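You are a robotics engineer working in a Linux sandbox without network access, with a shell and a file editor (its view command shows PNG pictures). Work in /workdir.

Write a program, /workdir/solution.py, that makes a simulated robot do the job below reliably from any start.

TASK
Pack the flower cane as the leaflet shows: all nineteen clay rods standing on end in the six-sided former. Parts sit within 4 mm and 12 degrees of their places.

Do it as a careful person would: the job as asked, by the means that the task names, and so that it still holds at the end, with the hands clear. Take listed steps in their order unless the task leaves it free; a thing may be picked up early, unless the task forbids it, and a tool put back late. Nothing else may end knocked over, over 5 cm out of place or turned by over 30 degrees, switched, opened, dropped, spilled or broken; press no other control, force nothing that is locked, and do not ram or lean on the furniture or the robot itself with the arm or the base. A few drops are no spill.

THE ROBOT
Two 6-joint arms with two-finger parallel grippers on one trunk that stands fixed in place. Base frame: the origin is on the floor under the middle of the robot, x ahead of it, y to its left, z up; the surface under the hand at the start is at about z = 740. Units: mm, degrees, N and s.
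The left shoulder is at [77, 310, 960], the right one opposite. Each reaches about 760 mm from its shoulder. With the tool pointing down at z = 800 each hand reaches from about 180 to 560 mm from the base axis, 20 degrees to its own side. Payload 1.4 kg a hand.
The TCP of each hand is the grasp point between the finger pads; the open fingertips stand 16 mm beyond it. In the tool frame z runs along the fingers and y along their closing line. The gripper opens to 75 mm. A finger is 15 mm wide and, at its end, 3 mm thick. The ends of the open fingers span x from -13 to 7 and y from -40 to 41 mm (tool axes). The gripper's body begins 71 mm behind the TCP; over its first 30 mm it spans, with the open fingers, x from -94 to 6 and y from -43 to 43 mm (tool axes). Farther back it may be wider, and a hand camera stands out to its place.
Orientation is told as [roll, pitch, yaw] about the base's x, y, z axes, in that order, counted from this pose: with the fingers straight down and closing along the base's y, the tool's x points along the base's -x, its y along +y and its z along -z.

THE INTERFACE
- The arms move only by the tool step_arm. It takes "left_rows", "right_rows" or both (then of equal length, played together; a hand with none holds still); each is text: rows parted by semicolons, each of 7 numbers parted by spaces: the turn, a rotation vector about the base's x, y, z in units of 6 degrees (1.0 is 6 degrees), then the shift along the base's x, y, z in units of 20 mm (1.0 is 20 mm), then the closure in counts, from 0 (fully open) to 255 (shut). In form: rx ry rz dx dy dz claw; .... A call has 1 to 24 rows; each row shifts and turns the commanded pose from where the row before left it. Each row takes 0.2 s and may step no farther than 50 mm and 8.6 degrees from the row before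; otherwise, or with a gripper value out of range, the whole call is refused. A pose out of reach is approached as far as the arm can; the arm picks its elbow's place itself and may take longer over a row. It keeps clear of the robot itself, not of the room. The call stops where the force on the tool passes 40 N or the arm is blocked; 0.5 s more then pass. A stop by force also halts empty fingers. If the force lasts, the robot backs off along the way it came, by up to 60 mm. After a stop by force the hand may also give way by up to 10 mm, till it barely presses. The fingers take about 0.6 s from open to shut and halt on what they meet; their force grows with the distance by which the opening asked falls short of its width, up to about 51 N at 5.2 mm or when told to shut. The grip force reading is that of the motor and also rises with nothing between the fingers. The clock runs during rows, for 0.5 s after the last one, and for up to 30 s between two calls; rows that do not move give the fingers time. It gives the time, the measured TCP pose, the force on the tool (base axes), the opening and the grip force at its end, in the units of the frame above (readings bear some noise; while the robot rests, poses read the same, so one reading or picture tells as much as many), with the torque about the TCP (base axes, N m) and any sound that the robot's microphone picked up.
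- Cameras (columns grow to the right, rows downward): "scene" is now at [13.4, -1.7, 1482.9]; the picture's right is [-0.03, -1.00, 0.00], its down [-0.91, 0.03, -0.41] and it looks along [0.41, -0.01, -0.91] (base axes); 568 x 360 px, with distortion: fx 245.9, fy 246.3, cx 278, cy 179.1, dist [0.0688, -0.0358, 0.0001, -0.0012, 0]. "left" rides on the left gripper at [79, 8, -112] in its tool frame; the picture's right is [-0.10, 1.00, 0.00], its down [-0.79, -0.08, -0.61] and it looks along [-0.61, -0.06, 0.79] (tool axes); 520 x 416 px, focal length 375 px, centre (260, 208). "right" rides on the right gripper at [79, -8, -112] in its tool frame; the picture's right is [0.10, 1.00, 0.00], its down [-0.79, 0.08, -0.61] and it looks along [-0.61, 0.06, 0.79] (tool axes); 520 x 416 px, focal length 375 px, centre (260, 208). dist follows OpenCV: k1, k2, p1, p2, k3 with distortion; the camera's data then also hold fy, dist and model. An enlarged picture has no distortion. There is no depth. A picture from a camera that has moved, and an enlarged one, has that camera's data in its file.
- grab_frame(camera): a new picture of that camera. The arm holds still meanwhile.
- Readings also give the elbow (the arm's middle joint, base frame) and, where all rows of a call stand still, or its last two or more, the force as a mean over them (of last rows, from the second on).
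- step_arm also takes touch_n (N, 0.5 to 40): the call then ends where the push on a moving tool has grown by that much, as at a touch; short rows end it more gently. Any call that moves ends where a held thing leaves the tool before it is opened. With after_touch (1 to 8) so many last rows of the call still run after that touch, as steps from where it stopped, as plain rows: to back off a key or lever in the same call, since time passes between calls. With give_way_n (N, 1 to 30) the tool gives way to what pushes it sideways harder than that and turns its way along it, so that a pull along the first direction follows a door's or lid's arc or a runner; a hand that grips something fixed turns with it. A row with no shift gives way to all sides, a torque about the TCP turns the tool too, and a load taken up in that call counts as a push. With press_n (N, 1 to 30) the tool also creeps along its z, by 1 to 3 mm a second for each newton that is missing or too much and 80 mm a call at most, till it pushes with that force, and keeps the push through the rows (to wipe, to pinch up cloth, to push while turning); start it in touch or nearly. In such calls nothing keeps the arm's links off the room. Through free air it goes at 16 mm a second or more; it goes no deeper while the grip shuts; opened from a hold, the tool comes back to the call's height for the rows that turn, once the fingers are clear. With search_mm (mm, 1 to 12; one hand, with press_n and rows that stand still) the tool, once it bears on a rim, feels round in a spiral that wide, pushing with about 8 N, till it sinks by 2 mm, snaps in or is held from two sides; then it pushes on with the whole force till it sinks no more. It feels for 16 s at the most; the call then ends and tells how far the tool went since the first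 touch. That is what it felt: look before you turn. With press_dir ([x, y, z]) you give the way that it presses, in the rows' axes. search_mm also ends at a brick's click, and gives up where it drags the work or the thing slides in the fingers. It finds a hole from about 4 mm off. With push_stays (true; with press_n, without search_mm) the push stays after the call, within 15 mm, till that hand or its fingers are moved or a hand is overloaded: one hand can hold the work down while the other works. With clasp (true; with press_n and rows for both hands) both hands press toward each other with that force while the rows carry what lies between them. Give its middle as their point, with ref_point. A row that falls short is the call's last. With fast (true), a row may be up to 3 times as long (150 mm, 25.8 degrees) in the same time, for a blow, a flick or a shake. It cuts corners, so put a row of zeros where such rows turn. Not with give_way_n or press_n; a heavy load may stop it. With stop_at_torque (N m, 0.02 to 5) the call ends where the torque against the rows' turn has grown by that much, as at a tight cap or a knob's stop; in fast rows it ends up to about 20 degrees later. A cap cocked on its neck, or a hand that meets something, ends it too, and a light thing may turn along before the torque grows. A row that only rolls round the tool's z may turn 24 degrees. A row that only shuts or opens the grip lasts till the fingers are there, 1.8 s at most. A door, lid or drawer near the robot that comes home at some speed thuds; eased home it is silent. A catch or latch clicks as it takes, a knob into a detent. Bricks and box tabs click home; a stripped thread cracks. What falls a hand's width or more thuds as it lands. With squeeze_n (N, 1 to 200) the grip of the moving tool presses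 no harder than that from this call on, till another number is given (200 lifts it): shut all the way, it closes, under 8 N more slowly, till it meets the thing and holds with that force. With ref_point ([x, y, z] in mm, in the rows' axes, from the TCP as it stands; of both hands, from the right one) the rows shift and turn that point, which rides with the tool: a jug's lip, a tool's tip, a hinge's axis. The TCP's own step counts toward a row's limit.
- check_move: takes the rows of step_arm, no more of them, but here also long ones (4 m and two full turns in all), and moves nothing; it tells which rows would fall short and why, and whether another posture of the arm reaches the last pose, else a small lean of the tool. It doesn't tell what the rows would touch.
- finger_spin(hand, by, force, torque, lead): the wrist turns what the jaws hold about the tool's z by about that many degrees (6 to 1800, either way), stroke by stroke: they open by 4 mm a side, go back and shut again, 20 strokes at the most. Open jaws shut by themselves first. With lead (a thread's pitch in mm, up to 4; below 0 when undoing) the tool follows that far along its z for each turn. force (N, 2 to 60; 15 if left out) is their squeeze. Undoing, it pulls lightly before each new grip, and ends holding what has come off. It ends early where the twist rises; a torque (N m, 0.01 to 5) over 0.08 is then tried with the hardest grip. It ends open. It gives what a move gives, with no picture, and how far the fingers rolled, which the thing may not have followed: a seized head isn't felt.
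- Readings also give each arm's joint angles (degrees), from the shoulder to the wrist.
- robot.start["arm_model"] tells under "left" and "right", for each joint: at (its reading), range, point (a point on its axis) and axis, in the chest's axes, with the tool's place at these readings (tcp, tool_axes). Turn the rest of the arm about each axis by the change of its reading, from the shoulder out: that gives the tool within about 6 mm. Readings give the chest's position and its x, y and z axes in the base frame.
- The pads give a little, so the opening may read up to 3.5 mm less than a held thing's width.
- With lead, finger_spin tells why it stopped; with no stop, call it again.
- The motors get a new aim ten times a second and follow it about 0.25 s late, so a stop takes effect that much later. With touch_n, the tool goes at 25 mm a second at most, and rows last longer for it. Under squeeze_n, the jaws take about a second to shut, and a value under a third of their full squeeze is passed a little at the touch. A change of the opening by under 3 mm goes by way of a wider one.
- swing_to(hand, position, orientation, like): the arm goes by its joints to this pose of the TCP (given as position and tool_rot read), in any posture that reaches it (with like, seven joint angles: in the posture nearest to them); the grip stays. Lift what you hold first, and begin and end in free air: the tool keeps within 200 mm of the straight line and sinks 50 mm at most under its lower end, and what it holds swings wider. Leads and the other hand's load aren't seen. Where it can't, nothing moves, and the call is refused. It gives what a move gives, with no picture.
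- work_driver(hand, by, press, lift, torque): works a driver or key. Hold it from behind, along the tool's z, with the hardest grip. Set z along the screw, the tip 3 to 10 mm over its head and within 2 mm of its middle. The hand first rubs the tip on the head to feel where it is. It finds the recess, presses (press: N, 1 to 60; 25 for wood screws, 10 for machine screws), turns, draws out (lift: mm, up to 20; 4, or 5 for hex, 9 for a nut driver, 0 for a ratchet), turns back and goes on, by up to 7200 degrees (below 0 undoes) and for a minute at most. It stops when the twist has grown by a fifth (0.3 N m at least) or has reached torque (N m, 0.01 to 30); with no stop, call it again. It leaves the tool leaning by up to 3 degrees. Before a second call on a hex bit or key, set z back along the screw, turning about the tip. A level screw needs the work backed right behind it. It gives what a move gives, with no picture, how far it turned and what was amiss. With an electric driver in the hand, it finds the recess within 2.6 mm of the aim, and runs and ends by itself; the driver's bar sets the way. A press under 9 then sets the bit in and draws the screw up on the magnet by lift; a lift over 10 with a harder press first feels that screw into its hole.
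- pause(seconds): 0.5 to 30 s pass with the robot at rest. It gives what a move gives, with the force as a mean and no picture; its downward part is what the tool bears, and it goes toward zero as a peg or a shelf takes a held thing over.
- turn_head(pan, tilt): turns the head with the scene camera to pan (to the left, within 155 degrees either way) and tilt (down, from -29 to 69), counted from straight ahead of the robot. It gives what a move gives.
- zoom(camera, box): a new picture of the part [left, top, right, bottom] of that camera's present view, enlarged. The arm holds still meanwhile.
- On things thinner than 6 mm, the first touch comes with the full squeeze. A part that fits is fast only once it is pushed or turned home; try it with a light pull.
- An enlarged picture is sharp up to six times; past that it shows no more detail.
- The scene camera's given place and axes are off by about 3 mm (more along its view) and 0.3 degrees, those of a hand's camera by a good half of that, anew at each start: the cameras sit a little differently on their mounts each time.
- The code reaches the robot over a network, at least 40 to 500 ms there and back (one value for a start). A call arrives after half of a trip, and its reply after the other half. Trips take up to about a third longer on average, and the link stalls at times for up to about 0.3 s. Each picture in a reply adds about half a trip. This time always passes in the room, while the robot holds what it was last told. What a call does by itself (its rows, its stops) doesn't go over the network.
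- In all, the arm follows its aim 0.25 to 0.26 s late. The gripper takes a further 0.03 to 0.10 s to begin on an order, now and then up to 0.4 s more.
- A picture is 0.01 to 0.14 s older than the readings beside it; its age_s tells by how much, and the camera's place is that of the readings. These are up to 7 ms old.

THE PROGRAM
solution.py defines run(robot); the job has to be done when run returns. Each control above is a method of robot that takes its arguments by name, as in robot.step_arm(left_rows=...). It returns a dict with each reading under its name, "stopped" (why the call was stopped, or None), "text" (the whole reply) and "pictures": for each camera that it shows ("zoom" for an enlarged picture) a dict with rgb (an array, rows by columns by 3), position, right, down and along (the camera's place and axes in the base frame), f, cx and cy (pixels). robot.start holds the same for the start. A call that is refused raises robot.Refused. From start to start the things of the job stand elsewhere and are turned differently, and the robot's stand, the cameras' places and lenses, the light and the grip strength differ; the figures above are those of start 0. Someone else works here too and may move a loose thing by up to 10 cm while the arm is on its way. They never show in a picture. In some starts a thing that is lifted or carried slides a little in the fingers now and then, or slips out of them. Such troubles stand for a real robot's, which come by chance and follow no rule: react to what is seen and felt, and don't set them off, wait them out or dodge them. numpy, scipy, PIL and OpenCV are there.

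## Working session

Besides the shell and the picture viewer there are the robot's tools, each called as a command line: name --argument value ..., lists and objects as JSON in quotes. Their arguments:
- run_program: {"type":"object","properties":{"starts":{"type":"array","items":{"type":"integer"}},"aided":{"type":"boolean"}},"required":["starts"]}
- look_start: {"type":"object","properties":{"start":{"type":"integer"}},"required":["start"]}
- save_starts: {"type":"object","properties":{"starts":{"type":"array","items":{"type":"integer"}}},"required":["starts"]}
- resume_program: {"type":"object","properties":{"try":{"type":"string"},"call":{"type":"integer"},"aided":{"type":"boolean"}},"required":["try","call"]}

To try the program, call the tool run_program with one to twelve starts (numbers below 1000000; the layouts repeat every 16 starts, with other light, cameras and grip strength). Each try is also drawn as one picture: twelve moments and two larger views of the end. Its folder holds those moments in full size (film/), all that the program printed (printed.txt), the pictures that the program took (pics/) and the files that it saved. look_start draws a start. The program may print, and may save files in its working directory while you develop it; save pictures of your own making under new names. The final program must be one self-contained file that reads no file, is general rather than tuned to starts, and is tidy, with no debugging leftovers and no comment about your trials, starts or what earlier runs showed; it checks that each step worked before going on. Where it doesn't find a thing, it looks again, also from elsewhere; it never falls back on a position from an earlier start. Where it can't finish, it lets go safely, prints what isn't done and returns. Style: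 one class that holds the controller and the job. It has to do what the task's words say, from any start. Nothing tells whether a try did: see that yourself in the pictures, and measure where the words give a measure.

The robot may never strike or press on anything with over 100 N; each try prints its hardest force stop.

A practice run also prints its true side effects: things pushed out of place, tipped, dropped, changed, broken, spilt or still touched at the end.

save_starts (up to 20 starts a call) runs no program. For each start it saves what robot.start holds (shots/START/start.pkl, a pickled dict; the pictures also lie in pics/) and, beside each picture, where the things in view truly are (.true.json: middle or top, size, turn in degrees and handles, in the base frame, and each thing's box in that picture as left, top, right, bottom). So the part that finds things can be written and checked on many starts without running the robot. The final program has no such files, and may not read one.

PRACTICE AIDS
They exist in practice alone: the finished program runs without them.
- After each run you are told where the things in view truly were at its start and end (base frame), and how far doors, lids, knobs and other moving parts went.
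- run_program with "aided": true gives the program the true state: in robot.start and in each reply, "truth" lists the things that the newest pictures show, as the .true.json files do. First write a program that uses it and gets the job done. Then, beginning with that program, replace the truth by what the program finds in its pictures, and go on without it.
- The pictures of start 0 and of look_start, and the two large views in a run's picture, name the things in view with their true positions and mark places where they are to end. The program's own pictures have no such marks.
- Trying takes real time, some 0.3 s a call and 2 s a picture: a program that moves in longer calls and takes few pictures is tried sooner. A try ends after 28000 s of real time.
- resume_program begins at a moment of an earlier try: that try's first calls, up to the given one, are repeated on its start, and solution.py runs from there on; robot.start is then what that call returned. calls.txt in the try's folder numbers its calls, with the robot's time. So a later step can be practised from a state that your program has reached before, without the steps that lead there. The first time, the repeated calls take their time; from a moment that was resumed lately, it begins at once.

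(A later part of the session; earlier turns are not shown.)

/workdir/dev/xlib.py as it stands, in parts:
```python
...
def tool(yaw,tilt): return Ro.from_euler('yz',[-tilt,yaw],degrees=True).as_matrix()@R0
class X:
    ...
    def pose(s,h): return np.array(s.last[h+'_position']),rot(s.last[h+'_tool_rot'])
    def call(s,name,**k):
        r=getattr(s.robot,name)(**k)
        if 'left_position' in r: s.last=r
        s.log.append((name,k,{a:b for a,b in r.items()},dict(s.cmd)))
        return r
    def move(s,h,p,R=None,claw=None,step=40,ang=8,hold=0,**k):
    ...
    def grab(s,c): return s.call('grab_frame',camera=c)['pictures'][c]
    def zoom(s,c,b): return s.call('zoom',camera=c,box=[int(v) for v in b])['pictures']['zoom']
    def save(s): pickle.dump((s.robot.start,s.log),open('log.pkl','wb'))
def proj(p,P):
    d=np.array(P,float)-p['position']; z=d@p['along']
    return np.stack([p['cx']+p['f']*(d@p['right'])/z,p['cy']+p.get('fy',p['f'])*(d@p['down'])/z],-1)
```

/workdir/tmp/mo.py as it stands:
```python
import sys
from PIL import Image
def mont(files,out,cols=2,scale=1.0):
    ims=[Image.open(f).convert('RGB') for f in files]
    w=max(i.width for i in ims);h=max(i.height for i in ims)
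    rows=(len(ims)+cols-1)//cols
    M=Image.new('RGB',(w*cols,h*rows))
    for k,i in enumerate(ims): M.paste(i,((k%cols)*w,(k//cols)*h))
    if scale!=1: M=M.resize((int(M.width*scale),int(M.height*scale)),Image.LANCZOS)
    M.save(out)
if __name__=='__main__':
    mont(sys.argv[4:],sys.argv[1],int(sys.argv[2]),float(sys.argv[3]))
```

```bash
cd /workdir; d=$(ls -d runs/* | tail -1); cat $d/printed.txt | cut -c1-200;  python3 tmp/mo.py tmp/a.png 3 1 $(ls $d/pics/*.png | grep -v 000_)
```

```text
right t 6.1 cmd [ 490. -215.  910.] err [-12.1   0.    0.7] [-0.2  1.7  1.2] F [-2.9, -1.4, -0.3] gap 75.0 0.1 q [12.6, 19.7, 0.0, 99.1, 33.4, 95.5, 10.0] None []
   pause 7.3 [-10.1   0.1   1.5] [-0.2  1.1  0.9] [-2.5, -1.1, 0.1] [12.7, 19.7, 0.0, 99.1, 32.9, 95.8, 10.2]
   pause 8.5 [-10.    0.1   1.6] [-0.2  1.1  0.9] [-1.5, -1.1, -0.6] [12.7, 19.7, 0.0, 99.1, 32.9, 95.8, 10.2]
   pause 9.8 [-9.9  0.2  1.6] [-0.2  1.1  0.9] [-2.6, -0.5, -0.2] [12.7, 19.7, 0.0, 99.0, 32.9, 95.8, 10.3]
   pause 11.0 [-9.7  0.2  1.7] [-0.2  1.1  0.9] [-2.0, -0.8, -0.6] [12.7, 19.7, 0.0, 99.0, 32.9, 95.8, 10.3]
right t 13.9 cmd [440. -50. 850.] err [10.6  2.3  2.9] [ 1.2 -3.4 -1.3] F [-4.4, -2.0, -0.2] gap 75.0 0.2 q [32.8, 57.1, 0.0, 48.5, 70.8, 90.9, 4.1] None []
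   pause 15.2 [ 1.3 -1.2  5.3] [ 0.1 -1.2 -0.4] [-4.9, -2.9, -0.8] [33.0, 57.4, 0.0, 47.6, 73.9, 90.6, 3.4]
   pause 16.4 [ 1.4 -1.2  5.4] [ 0.1 -1.2 -0.4] [-5.3, -2.4, -0.3] [33.0, 57.4, 0.0, 47.6, 73.9, 90.6, 3.4]
   pause 17.6 [ 1.5 -1.1  5.4] [ 0.1 -1.2 -0.4] [-5.0, -2.7, -0.1] [33.0, 57.5, 0.0, 47.6, 73.9, 90.6, 3.4]
   pause 18.8 [ 1.5 -1.1  5.4] [ 0.2 -1.3 -0.4] [-3.8, -3.1, -1.5] [33.0, 57.5, 0.0, 47.5, 73.9, 90.6, 3.4]
right t 19.8 cmd [440. -50. 850.] err [ 1.6 -1.1  5.4] [ 0.2 -1.3 -0.4] F [-5.0, -3.5, -0.4] gap 75.0 0.0 q [33.0, 57.5, 0.0, 47.5, 73.9, 90.6, 3.4] None []
   pause 21.0 [ 1.7 -1.   5.4] [ 0.2 -1.3 -0.4] [-4.4, -2.9, 0.2] [33.0, 57.5, 0.0, 47.5, 73.9, 90.6, 3.4]
   pause 22.2 [ 1.7 -1.   5.4] [ 0.2 -1.3 -0.4] [-4.5, -2.2, -0.3] [33.0, 57.5, 0.0, 47.5, 73.9, 90.6, 3.4]
right t 24.2 cmd [440. -50. 820.] err [ 2.9  0.  14.6] [ 0.3 -1.6 -0.4] F [-0.8, 0.5, 1.9] gap 75.0 0.1 q [33.0, 58.1, 0.0, 51.0, 69.4, 90.6, 3.4] None []
   pause 25.4 [ 3.6  0.7 14.2] [ 0.4 -1.7 -0.4] [0.1, 0.2, 0.8] [33.1, 58.1, 0.0, 51.1, 69.2, 90.6, 3.4]
   pause 26.6 [ 3.5  0.7 14. ] [ 0.4 -1.7 -0.4] [0.6, 0.0, -0.1] [33.1, 58.1, 0.0, 51.1, 69.2, 90.6, 3.4]
   pause 27.8 [ 3.4  0.6 13.9] [ 0.4 -1.6 -0.4] [-0.6, 0.7, 1.7] [33.1, 58.1, 0.0, 51.1, 69.2, 90.6, 3.4]
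   pause 29.1 [ 3.3  0.5 13.7] [ 0.4 -1.6 -0.3] [-1.3, -0.7, 1.6] [33.1, 58.2, 0.0, 51.1, 69.2, 90.6, 3.4]
right t 30.0 cmd [440. -50. 820.] err [ 3.4  0.6 13.7] [ 0.4 -1.6 -0.3] F [0.2, 0.3, 1.0] gap 75.0 0.0 q [33.1, 58.2, 0.0, 51.1, 69.2, 90.6, 3.4] None []
right t 30.9 cmd [440. -50. 820.] err [ 3.3  0.6 13.5] [ 0.4 -1.6 -0.3] F [-0.2, 0.1, 1.7] gap 75.0 0.0 q [33.1, 58.2, 0.0, 51.1, 69.2, 90.6, 3.4] None []
right t 33.9 cmd [440. -50. 820.] err [ 3.2  0.4 13.2] [ 0.3 -1.5 -0.3] F [-0.6, -0.1, 0.9] gap 75.0 0.0 q [33.1, 58.2, 0.0, 51.2, 69.2, 90.6, 3.4] None []
   pause 36.6 [ 2.9  0.2 12.7] [ 0.3 -1.5 -0.3] [-0.9, 0.1, 0.2] [33.1, 58.2, 0.0, 51.2, 69.1, 90.6, 3.4]
   pause 39.3 [ 2.8  0.1 12.4] [ 0.3 -1.5 -0.3] [-0.7, 0.1, 0.5] [33.1, 58.3, 0.0, 51.2, 69.1, 90.5, 3.4]
right t 40.2 cmd [440. -50. 819.] err [ 3.1  0.4 13.2] [ 0.3 -1.5 -0.3] F [1.4, 0.3, 0.6] gap 75.0 0.0 q [33.1, 58.3, 0.0, 51.3, 69.0, 90.5, 3.4] None []
right t 41.2 cmd [440. -50. 818.] err [ 3.2  0.7 13.5] [ 0.3 -1.5 -0.3] F [-1.5, -0.1, 0.4] gap 75.0 0.0 q [33.1, 58.3, 0.0, 51.2, 68.9, 90.5, 3.4] None []
right t 42.1 cmd [440. -50. 817.] err [ 3.8  0.8 13.7] [ 0.4 -1.6 -0.3] F [-0.4, -0.4, 1.8] gap 75.0 0.0 q [33.1, 58.4, 0.0, 51.3, 68.7, 90.5, 3.4] None []
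right t 43.1 cmd [440. -50. 816.] err [ 4.   1.  14.2] [ 0.4 -1.6 -0.3] F [-1.6, 0.7, 0.9] gap 75.0 0.0 q [33.1, 58.5, 0.0, 51.3, 68.6, 90.5, 3.4] None []
right t 44.0 cmd [440. -50. 815.] err [ 3.7  1.2 14.2] [ 0.4 -1.6 -0.3] F [-0.3, 0.3, 1.4] gap 75.0 0.1 q [33.1, 58.5, 0.0, 51.5, 68.4, 90.5, 3.4] None []
right t 44.9 cmd [440. -50. 814.] err [ 3.6  0.7 13.7] [ 0.4 -1.6 -0.3] F [0.0, 1.5, -0.1] gap 75.0 0.1 q [33.1, 58.5, 0.0, 51.8, 68.1, 90.5, 3.4] None []
right t 45.9 cmd [440. -50. 813.] err [ 3.9  1.3 13.8] [ 0.5 -1.7 -0.3] F [-0.2, -0.5, 1.3] gap 75.0 0.1 q [33.1, 58.6, 0.0, 51.8, 67.9, 90.5, 3.4] None []
right t 46.8 cmd [440. -50. 812.] err [ 4.   1.5 13.4] [ 0.4 -1.6 -0.3] F [0.2, 0.1, -0.2] gap 75.0 0.0 q [33.1, 58.8, 0.0, 51.9, 67.8, 90.5, 3.4] None []
right t 47.7 cmd [440. -50. 811.] err [ 4.1  2.  13.8] [ 0.5 -1.7 -0.3] F [0.5, 0.2, 1.1] gap 75.0 0.1 q [33.1, 58.8, 0.0, 51.9, 67.6, 90.5, 3.4] None []
right t 48.7 cmd [440. -50. 810.] err [ 4.   1.7 13.8] [ 0.5 -1.7 -0.3] F [0.8, -0.5, 1.3] gap 75.0 0.0 q [33.1, 58.8, 0.0, 52.2, 67.4, 90.5, 3.4] None []
right t 49.6 cmd [440. -49. 810.] err [ 3.9  0.3 12.5] [ 0.4 -1.6 -0.3] F [-0.8, -0.9, 0.8] gap 75.0 0.0 q [33.1, 59.0, 0.0, 52.2, 67.3, 90.5, 3.4] None []
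right t 50.5 cmd [440. -48. 810.] err [ 3.5 -0.2 12.2] [ 0.4 -1.5 -0.2] F [-1.3, -0.8, 1.4] gap 75.0 0.1 q [33.2, 59.0, 0.0, 52.2, 67.3, 90.5, 3.4] None []
right t 51.5 cmd [440. -47. 810.] err [ 3.2 -0.7 12. ] [ 0.4 -1.5 -0.2] F [-1.1, -0.9, 1.5] gap 75.0 0.0 q [33.2, 59.0, 0.0, 52.2, 67.3, 90.5, 3.4] None []
right t 52.5 cmd [440. -46. 810.] err [ 2.  -2.1  8.2] [ 0.1 -1.1 -0.1] F [-2.4, -1.5, 0.5] gap 75.0 0.0 q [33.2, 59.5, 0.0, 52.1, 67.4, 90.5, 3.4] None []
right t 53.4 cmd [440. -45. 810.] err [ 2.1 -3.2  7.6] [ 0.  -1.  -0.1] F [-2.5, -2.8, 0.4] gap 75.0 0.0 q [33.3, 59.6, 0.0, 52.1, 67.4, 90.5, 3.4] None []
right t 54.3 cmd [440. -44. 810.] err [ 2.  -4.1  7.6] [ 0.  -1.  -0.1] F [-3.8, -2.8, 0.3] gap 75.0 0.1 q [33.3, 59.7, 0.0, 52.0, 67.4, 90.5, 3.4] None []
right t 55.5 cmd [440. -43. 810.] err [ 1.8 -4.4  6.5] [-0.  -0.9 -0.1] F [-4.7, -2.2, -0.2] gap 75.0 0.0 q [33.3, 60.0, 0.0, 51.7, 67.5, 90.5, 3.4] None []
right t 56.4 cmd [440. -42. 810.] err [ 3.1 -3.9  6. ] [ 0.2 -1.2 -0. ] F [-4.0, -3.6, 0.8] gap 75.0 0.0 q [33.4, 60.4, 0.0, 51.1, 67.5, 90.5, 3.4] None []
right t 57.3 cmd [440. -41. 810.] err [ 3.9 -3.3  6.5] [ 0.3 -1.2 -0. ] F [-4.9, -3.1, -0.2] gap 75.0 0.1 q [33.5, 60.6, 0.0, 50.4, 67.8, 90.5, 3.5] None []
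right t 58.3 cmd [440. -40. 810.] err [ 3.3 -3.4  6.2] [ 0.2 -1.2  0.2] F [-3.9, -2.5, -0.3] gap 75.0 0.0 q [33.6, 60.8, 0.0, 50.1, 68.0, 90.5, 3.5] None []
right t 59.2 cmd [440. -41. 810.] err [ 3.2 -2.3  6.2] [ 0.2 -1.2  0.2] F [-3.2, -3.4, 0.3] gap 75.0 0.0 q [33.6, 60.8, 0.0, 50.2, 68.0, 90.5, 3.5] None []
right t 60.1 cmd [440. -42. 810.] err [ 3.2 -1.4  6.2] [ 0.2 -1.2  0.2] F [-1.9, -2.3, -0.4] gap 75.0 0.0 q [33.6, 60.8, 0.0, 50.2, 68.0, 90.5, 3.5] None []
right t 61.1 cmd [440. -43. 810.] err [ 3.4 -0.6  6.1] [ 0.2 -1.2  0.1] F [-0.9, -0.6, -0.3] gap 75.0 0.1 q [33.6, 60.8, 0.0, 50.2, 67.9, 90.5, 3.4] None []
right t 62.0 cmd [440. -44. 810.] err [ 4.  -0.1  6.1] [ 0.3 -1.2  0.1] F [0.8, 0.1, 0.0] gap 75.0 0.2 q [33.5, 60.7, 0.0, 50.3, 67.9, 90.5, 3.4] None []
right t 62.9 cmd [440. -45. 810.] err [4.  0.7 6. ] [ 0.2 -1.2  0.1] F [-0.8, -0.7, 0.0] gap 75.0 0.0 q [33.5, 60.8, 0.0, 50.3, 67.9, 90.5, 3.4] None []
right t 63.9 cmd [440. -46. 810.] err [4.3 1.2 6.1] [ 0.2 -1.2 -0. ] F [1.2, 0.9, 0.6] gap 75.0 0.2 q [33.4, 60.7, 0.0, 50.3, 67.8, 90.5, 3.4] None []
right t 64.8 cmd [440. -47. 810.] err [4.4 2.  6. ] [ 0.2 -1.2 -0. ] F [1.3, 1.7, 1.3] gap 75.0 0.1 q [33.4, 60.7, 0.0, 50.3, 67.8, 90.5, 3.4] None []
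right t 65.7 cmd [440. -48. 810.] err [3.2 1.3 4.6] [ 0.1 -0.9 -0.1] F [1.4, 1.9, 0.0] gap 75.0 0.0 q [33.3, 60.7, 0.0, 50.7, 67.8, 90.5, 3.4] None []
right t 66.7 cmd [440. -49. 810.] err [0.5 0.6 2.2] [-0.4 -0.3 -0.1] F [1.4, 2.8, 0.6] gap 75.0 0.1 q [33.3, 60.7, 0.0, 51.5, 67.8, 90.5, 3.4] None []
right t 67.6 cmd [440. -50. 810.] err [0. 1. 1.] [-0.4 -0.2 -0.1] F [1.7, 2.5, 0.0] gap 75.0 0.1 q [33.3, 60.7, 0.0, 51.7, 67.6, 90.5, 3.4] None []
```

View /workdir/tmp/a.png

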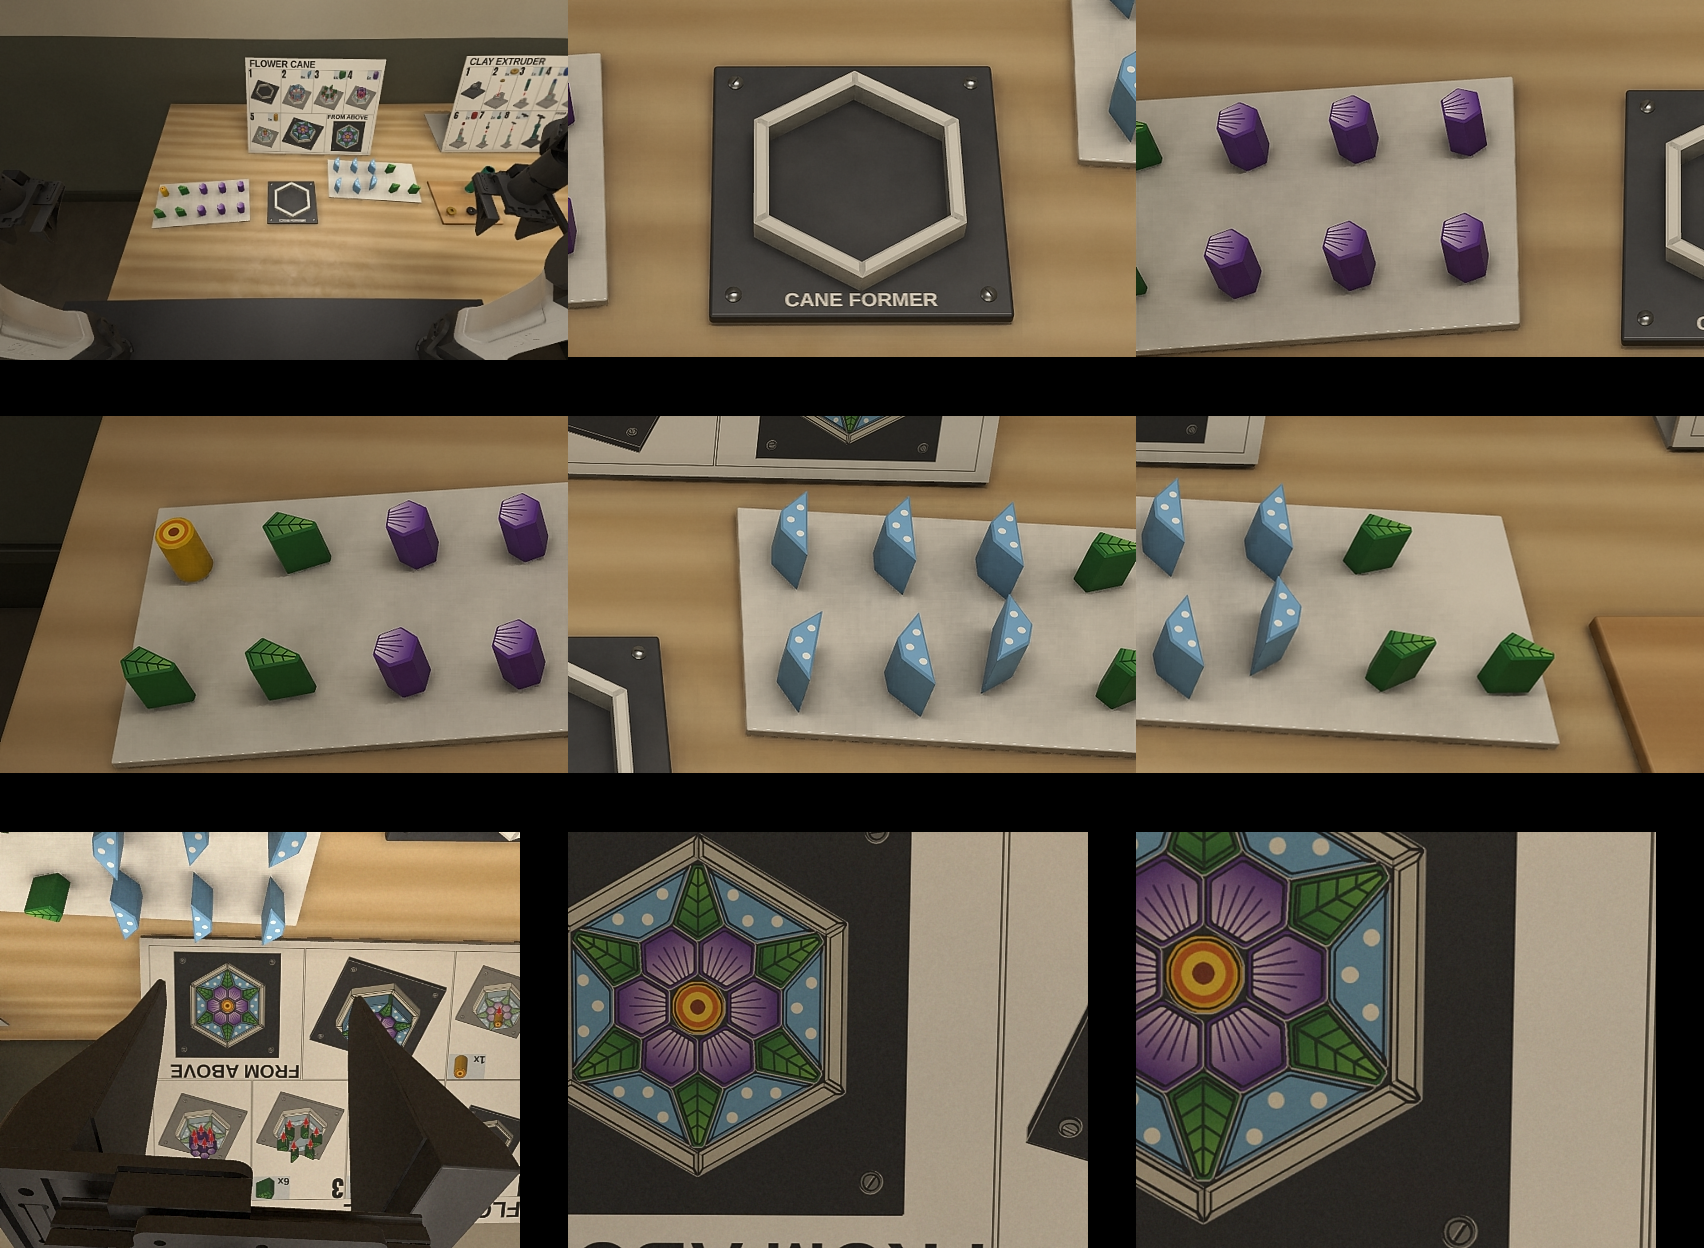

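```bash
cd /workdir; cat > tmp/t.py <<'E'
import pickle,numpy as np
from PIL import Image
st,log=pickle.load(open('runs/005_start10/log.pkl','rb'))
seen={}
for i,(n,k,r,c) in enumerate(log):
    for t in r.get('truth',[]):
        key=(t['name'],tuple(t.get('centre',t.get('top',[]))))
        if key not in seen: seen[key]=1; print(i,n,t)
Image.open('runs/005_start10/pics/'+[f for f in sorted(__import__('os').listdir('runs/005_start10/pics')) if f.endswith('zoom.png')][-1]).resize((1560,1248),Image.LANCZOS).save('tmp/a.png')
E
python3 tmp/t.py; ls runs/005_start10/pics
```

```text
0 turn_head {'name': 'petal rod', 'centre': [433.0, 103.0, 763.0], 'size': [19.0, 22.0, 34.0], 'yaw': -94.0, 'tilt': 0, 'foot_top_z': [746.0, 780.0]}
0 turn_head {'name': 'petal rod', 'centre': [429.0, 160.0, 763.0], 'size': [19.0, 22.0, 34.0], 'yaw': -97.0, 'tilt': 0, 'foot_top_z': [746.0, 780.0]}
0 turn_head {'name': 'petal rod', 'centre': [424.0, 216.0, 763.0], 'size': [19.0, 22.0, 34.0], 'yaw': -96.0, 'tilt': 0, 'foot_top_z': [746.0, 780.0]}
0 turn_head {'name': 'petal rod', 'centre': [508.0, 109.0, 763.0], 'size': [19.0, 22.0, 34.0], 'yaw': -76.0, 'tilt': 0, 'foot_top_z': [746.0, 780.0]}
0 turn_head {'name': 'petal rod', 'centre': [504.0, 165.0, 763.0], 'size': [19.0, 22.0, 34.0], 'yaw': -93.0, 'tilt': 0, 'foot_top_z': [746.0, 780.0]}
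0 turn_head {'name': 'petal rod', 'centre': [499.0, 222.0, 763.0], 'size': [19.0, 22.0, 34.0], 'yaw': -89.0, 'tilt': 0, 'foot_top_z': [746.0, 780.0]}
0 turn_head {'name': 'leaf rod', 'centre': [420.0, 275.0, 763.0], 'size': [27.0, 18.0, 34.0], 'yaw': -97.0, 'tilt': 0, 'foot_top_z': [746.0, 780.0]}
0 turn_head {'name': 'leaf rod', 'centre': [495.0, 281.0, 763.0], 'size': [27.0, 18.0, 34.0], 'yaw': -88.0, 'tilt': 0, 'foot_top_z': [746.0, 780.0]}
0 turn_head {'name': 'leaf rod', 'centre': [415.0, 334.0, 763.0], 'size': [27.0, 18.0, 34.0], 'yaw': -97.0, 'tilt': 0, 'foot_top_z': [746.0, 780.0]}
0 turn_head {'name': 'leaf rod', 'centre': [502.0, -366.0, 763.0], 'size': [27.0, 18.0, 34.0], 'yaw': -84.0, 'tilt': 0, 'foot_top_z': [746.0, 780.0]}
0 turn_head {'name': 'leaf rod', 'centre': [577.0, -371.0, 763.0], 'size': [27.0, 18.0, 34.0], 'yaw': -95.0, 'tilt': 0, 'foot_top_z': [746.0, 780.0]}
0 turn_head {'name': 'leaf rod', 'centre': [498.0, -425.0, 763.0], 'size': [27.0, 18.0, 34.0], 'yaw': -107.0, 'tilt': 0, 'foot_top_z': [746.0, 780.0]}
0 turn_head {'name': 'filler rod', 'centre': [514.0, -194.0, 763.0], 'size': [14.0, 45.0, 34.0], 'yaw': -106.0, 'tilt': 0, 'foot_top_z': [746.0, 780.0]}
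0 turn_head {'name': 'filler rod', 'centre': [510.0, -250.0, 763.0], 'size': [14.0, 45.0, 34.0], 'yaw': -89.0, 'tilt': 0, 'foot_top_z': [746.0, 780.0]}
0 turn_head {'name': 'filler rod', 'centre': [522.0, -306.0, 763.0], 'size': [14.0, 45.0, 34.0], 'yaw': 71.0, 'tilt': 0, 'foot_top_z': [746.0, 780.0]}
0 turn_head {'name': 'filler rod', 'centre': [594.0, -199.0, 763.0], 'size': [14.0, 45.0, 34.0], 'yaw': -97.0, 'tilt': 0, 'foot_top_z': [746.0, 780.0]}
000_left.json
000_left.png
000_right.json
000_right.png
000_scene.json
000_scene.png
002_scene.json
002_scene.png
003_zoom.json
003_zoom.png
004_zoom.json
004_zoom.png
005_zoom.json
005_zoom.png
006_zoom.json
006_zoom.png
007_zoom.json
007_zoom.png
014_right.json
014_right.png
015_zoom.json
015_zoom.png
016_zoom.json
016_zoom.png
```

View /workdir/tmp/a.png

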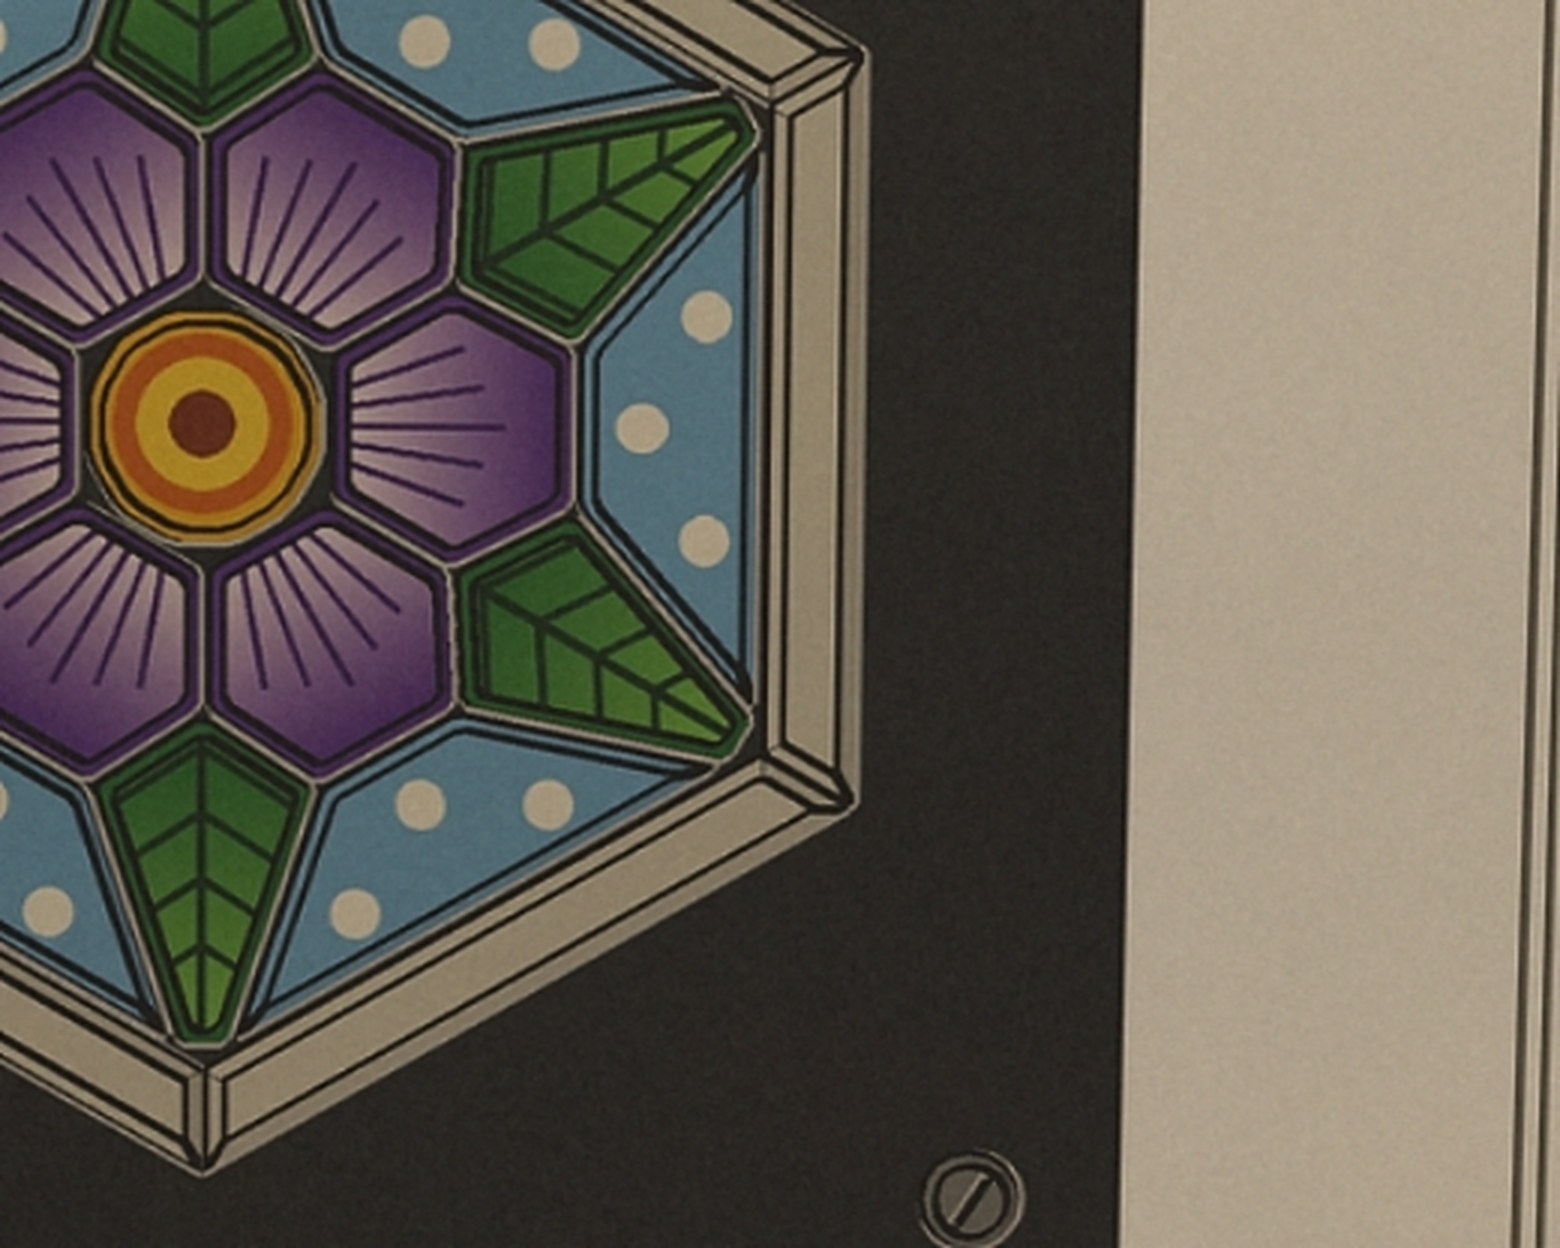

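```bash
cd /workdir; cat > dev/e3.py <<'E'
def run(robot):
    x=X(robot)
    def look(h,P,half=44):
        x.call('pause',seconds=0.5)
        p=x.grab(h)
        for Q in P:
            u=proj(p,Q)
            x.zoom(h,[u[0]-half*1.6,u[1]-half*1.28,u[0]+half*1.6,u[1]+half*1.28])
    # fingers from the side, in the head camera
    x.move('right',[380,-250,1000],tool(20,30))
    x.move('right',[380,-60,1100],Ro.from_euler('x',60,degrees=True).as_matrix()@tool(20,30))
    x.call('turn_head',pan=0,tilt=50)
    p=x.grab('scene'); u=proj(p,x.pose('right')[0]); x.zoom('scene',[u[0]-47,u[1]-30,u[0]+47,u[1]+30])
    x.move('right',[380,-250,1000],tool(20,30))
    x.move('right',[514,-194,830],tool(0,15))
    look('right',[[514,-194,763]])
    x.move('right',[514,-194,830],tool(50,0))
    look('right',[[514,-194,763]])
    x.move('right',[502,-366,830],tool(0,10))
    look('right',[[502,-366,763]])
    x.move('right',[482,-366,810],tool(0,-15))
    look('right',[[502,-366,763]])
    x.move('right',[502,-366,820],tool(-70,0))
    look('right',[[502,-366,763]])
    x.move('right',[300,-400,950],tool(0,0))
    x.move('left',[433,103,830],tool(-20,10))
    look('left',[[433,103,763]])
    x.move('left',[413,103,810],tool(-20,-20))
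    look('left',[[433,103,763]])
    x.move('left',[490,338,830],tool(0,10))
    look('left',[[490,338,763]])
    x.move('left',[470,338,810],tool(0,-15))
    look('left',[[490,338,763]])
    x.save()
E
cat dev/xlib.py dev/e3.py > solution.py
```

```text
(no output)
```

run_program --starts '[10]' --aided true

```text
start 10: the program ran to its end; ended at 47 s after 43 calls; force stops 0; side effects: none; picture: runs/006_start10/film.png
truly, at the start (base frame, mm): petal rod middle [433.0, 103.0, 763.0], turned -94.0 degrees; petal rod middle [429.0, 160.0, 763.0], turned -97.0 degrees; petal rod middle [424.0, 216.0, 763.0], turned -96.0 degrees; petal rod middle [508.0, 109.0, 763.0], turned -76.0 degrees; petal rod middle [504.0, 165.0, 763.0], turned -93.0 degrees; petal rod middle [499.0, 222.0, 763.0], turned -89.0 degrees; leaf rod middle [420.0, 275.0, 763.0], turned -97.0 degrees; leaf rod middle [495.0, 281.0, 763.0], turned -88.0 degrees; leaf rod middle [415.0, 334.0, 763.0], turned -97.0 degrees; leaf rod middle [502.0, -366.0, 763.0], turned -84.0 degrees; leaf rod middle [577.0, -371.0, 763.0], turned -95.0 degrees; leaf rod middle [498.0, -425.0, 763.0], turned -107.0 degrees; filler rod middle [514.0, -194.0, 763.0], turned -106.0 degrees; filler rod middle [510.0, -250.0, 763.0], turned -89.0 degrees; filler rod middle [522.0, -306.0, 763.0], turned 71.0 degrees; filler rod middle [594.0, -199.0, 763.0], turned -97.0 degrees
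truly, at the end (base frame, mm): petal rod middle [433.0, 103.0, 763.0], turned -94.0 degrees; petal rod middle [493.0, 139.0, 763.0], turned -103.0 degrees; petal rod middle [424.0, 216.0, 763.0], turned -96.0 degrees; petal rod middle [508.0, 109.0, 763.0], turned -76.0 degrees; petal rod middle [504.0, 165.0, 763.0], turned -93.0 degrees; petal rod middle [499.0, 222.0, 763.0], turned -89.0 degrees; leaf rod middle [420.0, 275.0, 763.0], turned -97.0 degrees; leaf rod middle [495.0, 281.0, 763.0], turned -88.0 degrees; leaf rod middle [415.0, 334.0, 763.0], turned -97.0 degrees; leaf rod middle [502.0, -366.0, 763.0], turned -84.0 degrees; leaf rod middle [577.0, -371.0, 763.0], turned -95.0 degrees; leaf rod middle [498.0, -425.0, 763.0], turned -107.0 degrees; filler rod middle [514.0, -194.0, 763.0], turned -106.0 degrees; filler rod middle [510.0, -250.0, 763.0], turned -89.0 degrees; filler rod middle [522.0, -306.0, 763.0], turned 71.0 degrees; filler rod middle [594.0, -199.0, 763.0], turned -97.0 degrees
right t 1.9 cmd [ 380. -250. 1000.] err [-6.2 -3.3 -3.2] [-0.8  2.2  0.9] F [2.2, 0.1, 1.4] gap 75.0 0.0 q [6.7, -5.6, 0.0, 107.7, 51.0, 83.5, -12.6] None []
right t 4.4 cmd [ 380.  -60. 1100.] err [ 5.3 -2.5 -5.4] [-1.7  0.5 -0.6] F [2.5, 0.3, 2.3] gap 75.0 0.1 q [17.5, -9.4, 0.0, 117.8, 5.8, 50.2, 41.6] None []
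right t 8.8 cmd [ 380. -250. 1000.] err [ 4.5 11.4 10.4] [ 3.1 -1.8  0. ] F [0.6, 0.0, 2.0] gap 75.0 0.0 q [7.6, -6.8, 0.0, 107.2, 47.8, 81.4, -9.3] None []
right t 10.7 cmd [ 514. -194.  830.] err [-0.5 -2.2  4.9] [ 0.7 -1.3  1.7] F [-3.0, -1.5, -0.7] gap 75.0 0.0 q [12.8, 42.8, 0.0, 78.4, 42.6, 92.4, 10.8] None []
right t 14.8 cmd [ 514. -194.  830.] err [3.3 1.  5.7] [ 0.5 -2.  -2.9] F [-4.8, -1.3, 0.0] gap 75.0 0.0 q [16.0, 59.0, 0.0, 48.9, 70.0, 90.2, -31.1] None []
right t 18.8 cmd [ 502. -366.  830.] err [ -4.4  -1.3 -10.2] [-0.8  2.3  1.8] F [4.2, -1.3, -0.5] gap 75.0 0.0 q [-8.0, 47.0, 0.0, 74.3, 51.0, 89.4, -9.8] None []
right t 22.3 cmd [ 482. -366.  810.] err [ 9.3 -1.1  1.3] [ 0.4 -4.8  0.1] F [-5.0, 0.5, -0.4] gap 75.0 0.0 q [-7.7, 70.7, 0.0, 34.6, 84.8, 91.0, -7.8] None []
right t 26.7 cmd [ 502. -366.  820.] err [-6.9  3.9 -8.4] [-0.5  1.7  3.4] F [4.2, -1.2, 0.2] gap 75.0 0.1 q [-12.5, 52.1, 0.0, 67.9, 61.6, 90.8, 54.2] None []
right t 31.2 cmd [ 300. -400.  950.] err [ 8.9 -0.7 -0.7] [-1.3 -2.9 -2.8] F [1.4, 0.5, 1.9] gap 75.0 0.0 q [-19.2, 5.9, 0.0, 105.0, 66.0, 90.3, -16.4] None []
left t 34.1 cmd [433. 103. 830.] err [-6.9  2.9  2.8] [-0.6  0.6 -0.9] F [-1.8, 0.1, -0.3] gap 75.0 0.1 q [27.4, 37.9, 0.0, 87.1, 45.3, 90.3, 6.5] None []
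left t 37.8 cmd [413. 103. 810.] err [ 7.5 -2.2  7.6] [-1.5 -4.7 -0.6] F [-2.5, 1.7, 0.1] gap 75.0 0.1 q [27.5, 68.2, 0.0, 40.1, 86.7, 88.4, 6.8] None []
left t 41.8 cmd [490. 338. 830.] err [-6.2  2.6 -6. ] [0.6 0.1 1. ] F [3.2, 1.3, -0.6] gap 75.0 0.0 q [-5.1, 40.8, 0.0, 84.2, 45.1, 89.8, -4.2] None []
left t 45.2 cmd [470. 338. 810.] err [13.1  2.7  3.9] [-0.4 -6.5  0.2] F [-4.3, 0.6, 0.2] gap 75.0 0.0 q [-4.9, 62.7, 0.0, 49.3, 76.6, 90.3, -4.7] None []
```

```bash
cd /workdir; d=$(ls -d runs/* | tail -1); python3 tmp/mo.py tmp/a.png 3 1 $(ls $d/pics/*zoom.png | grep -v 000_) $(ls $d/pics/*scene.png | tail -1)
```

```text
(no output)
```

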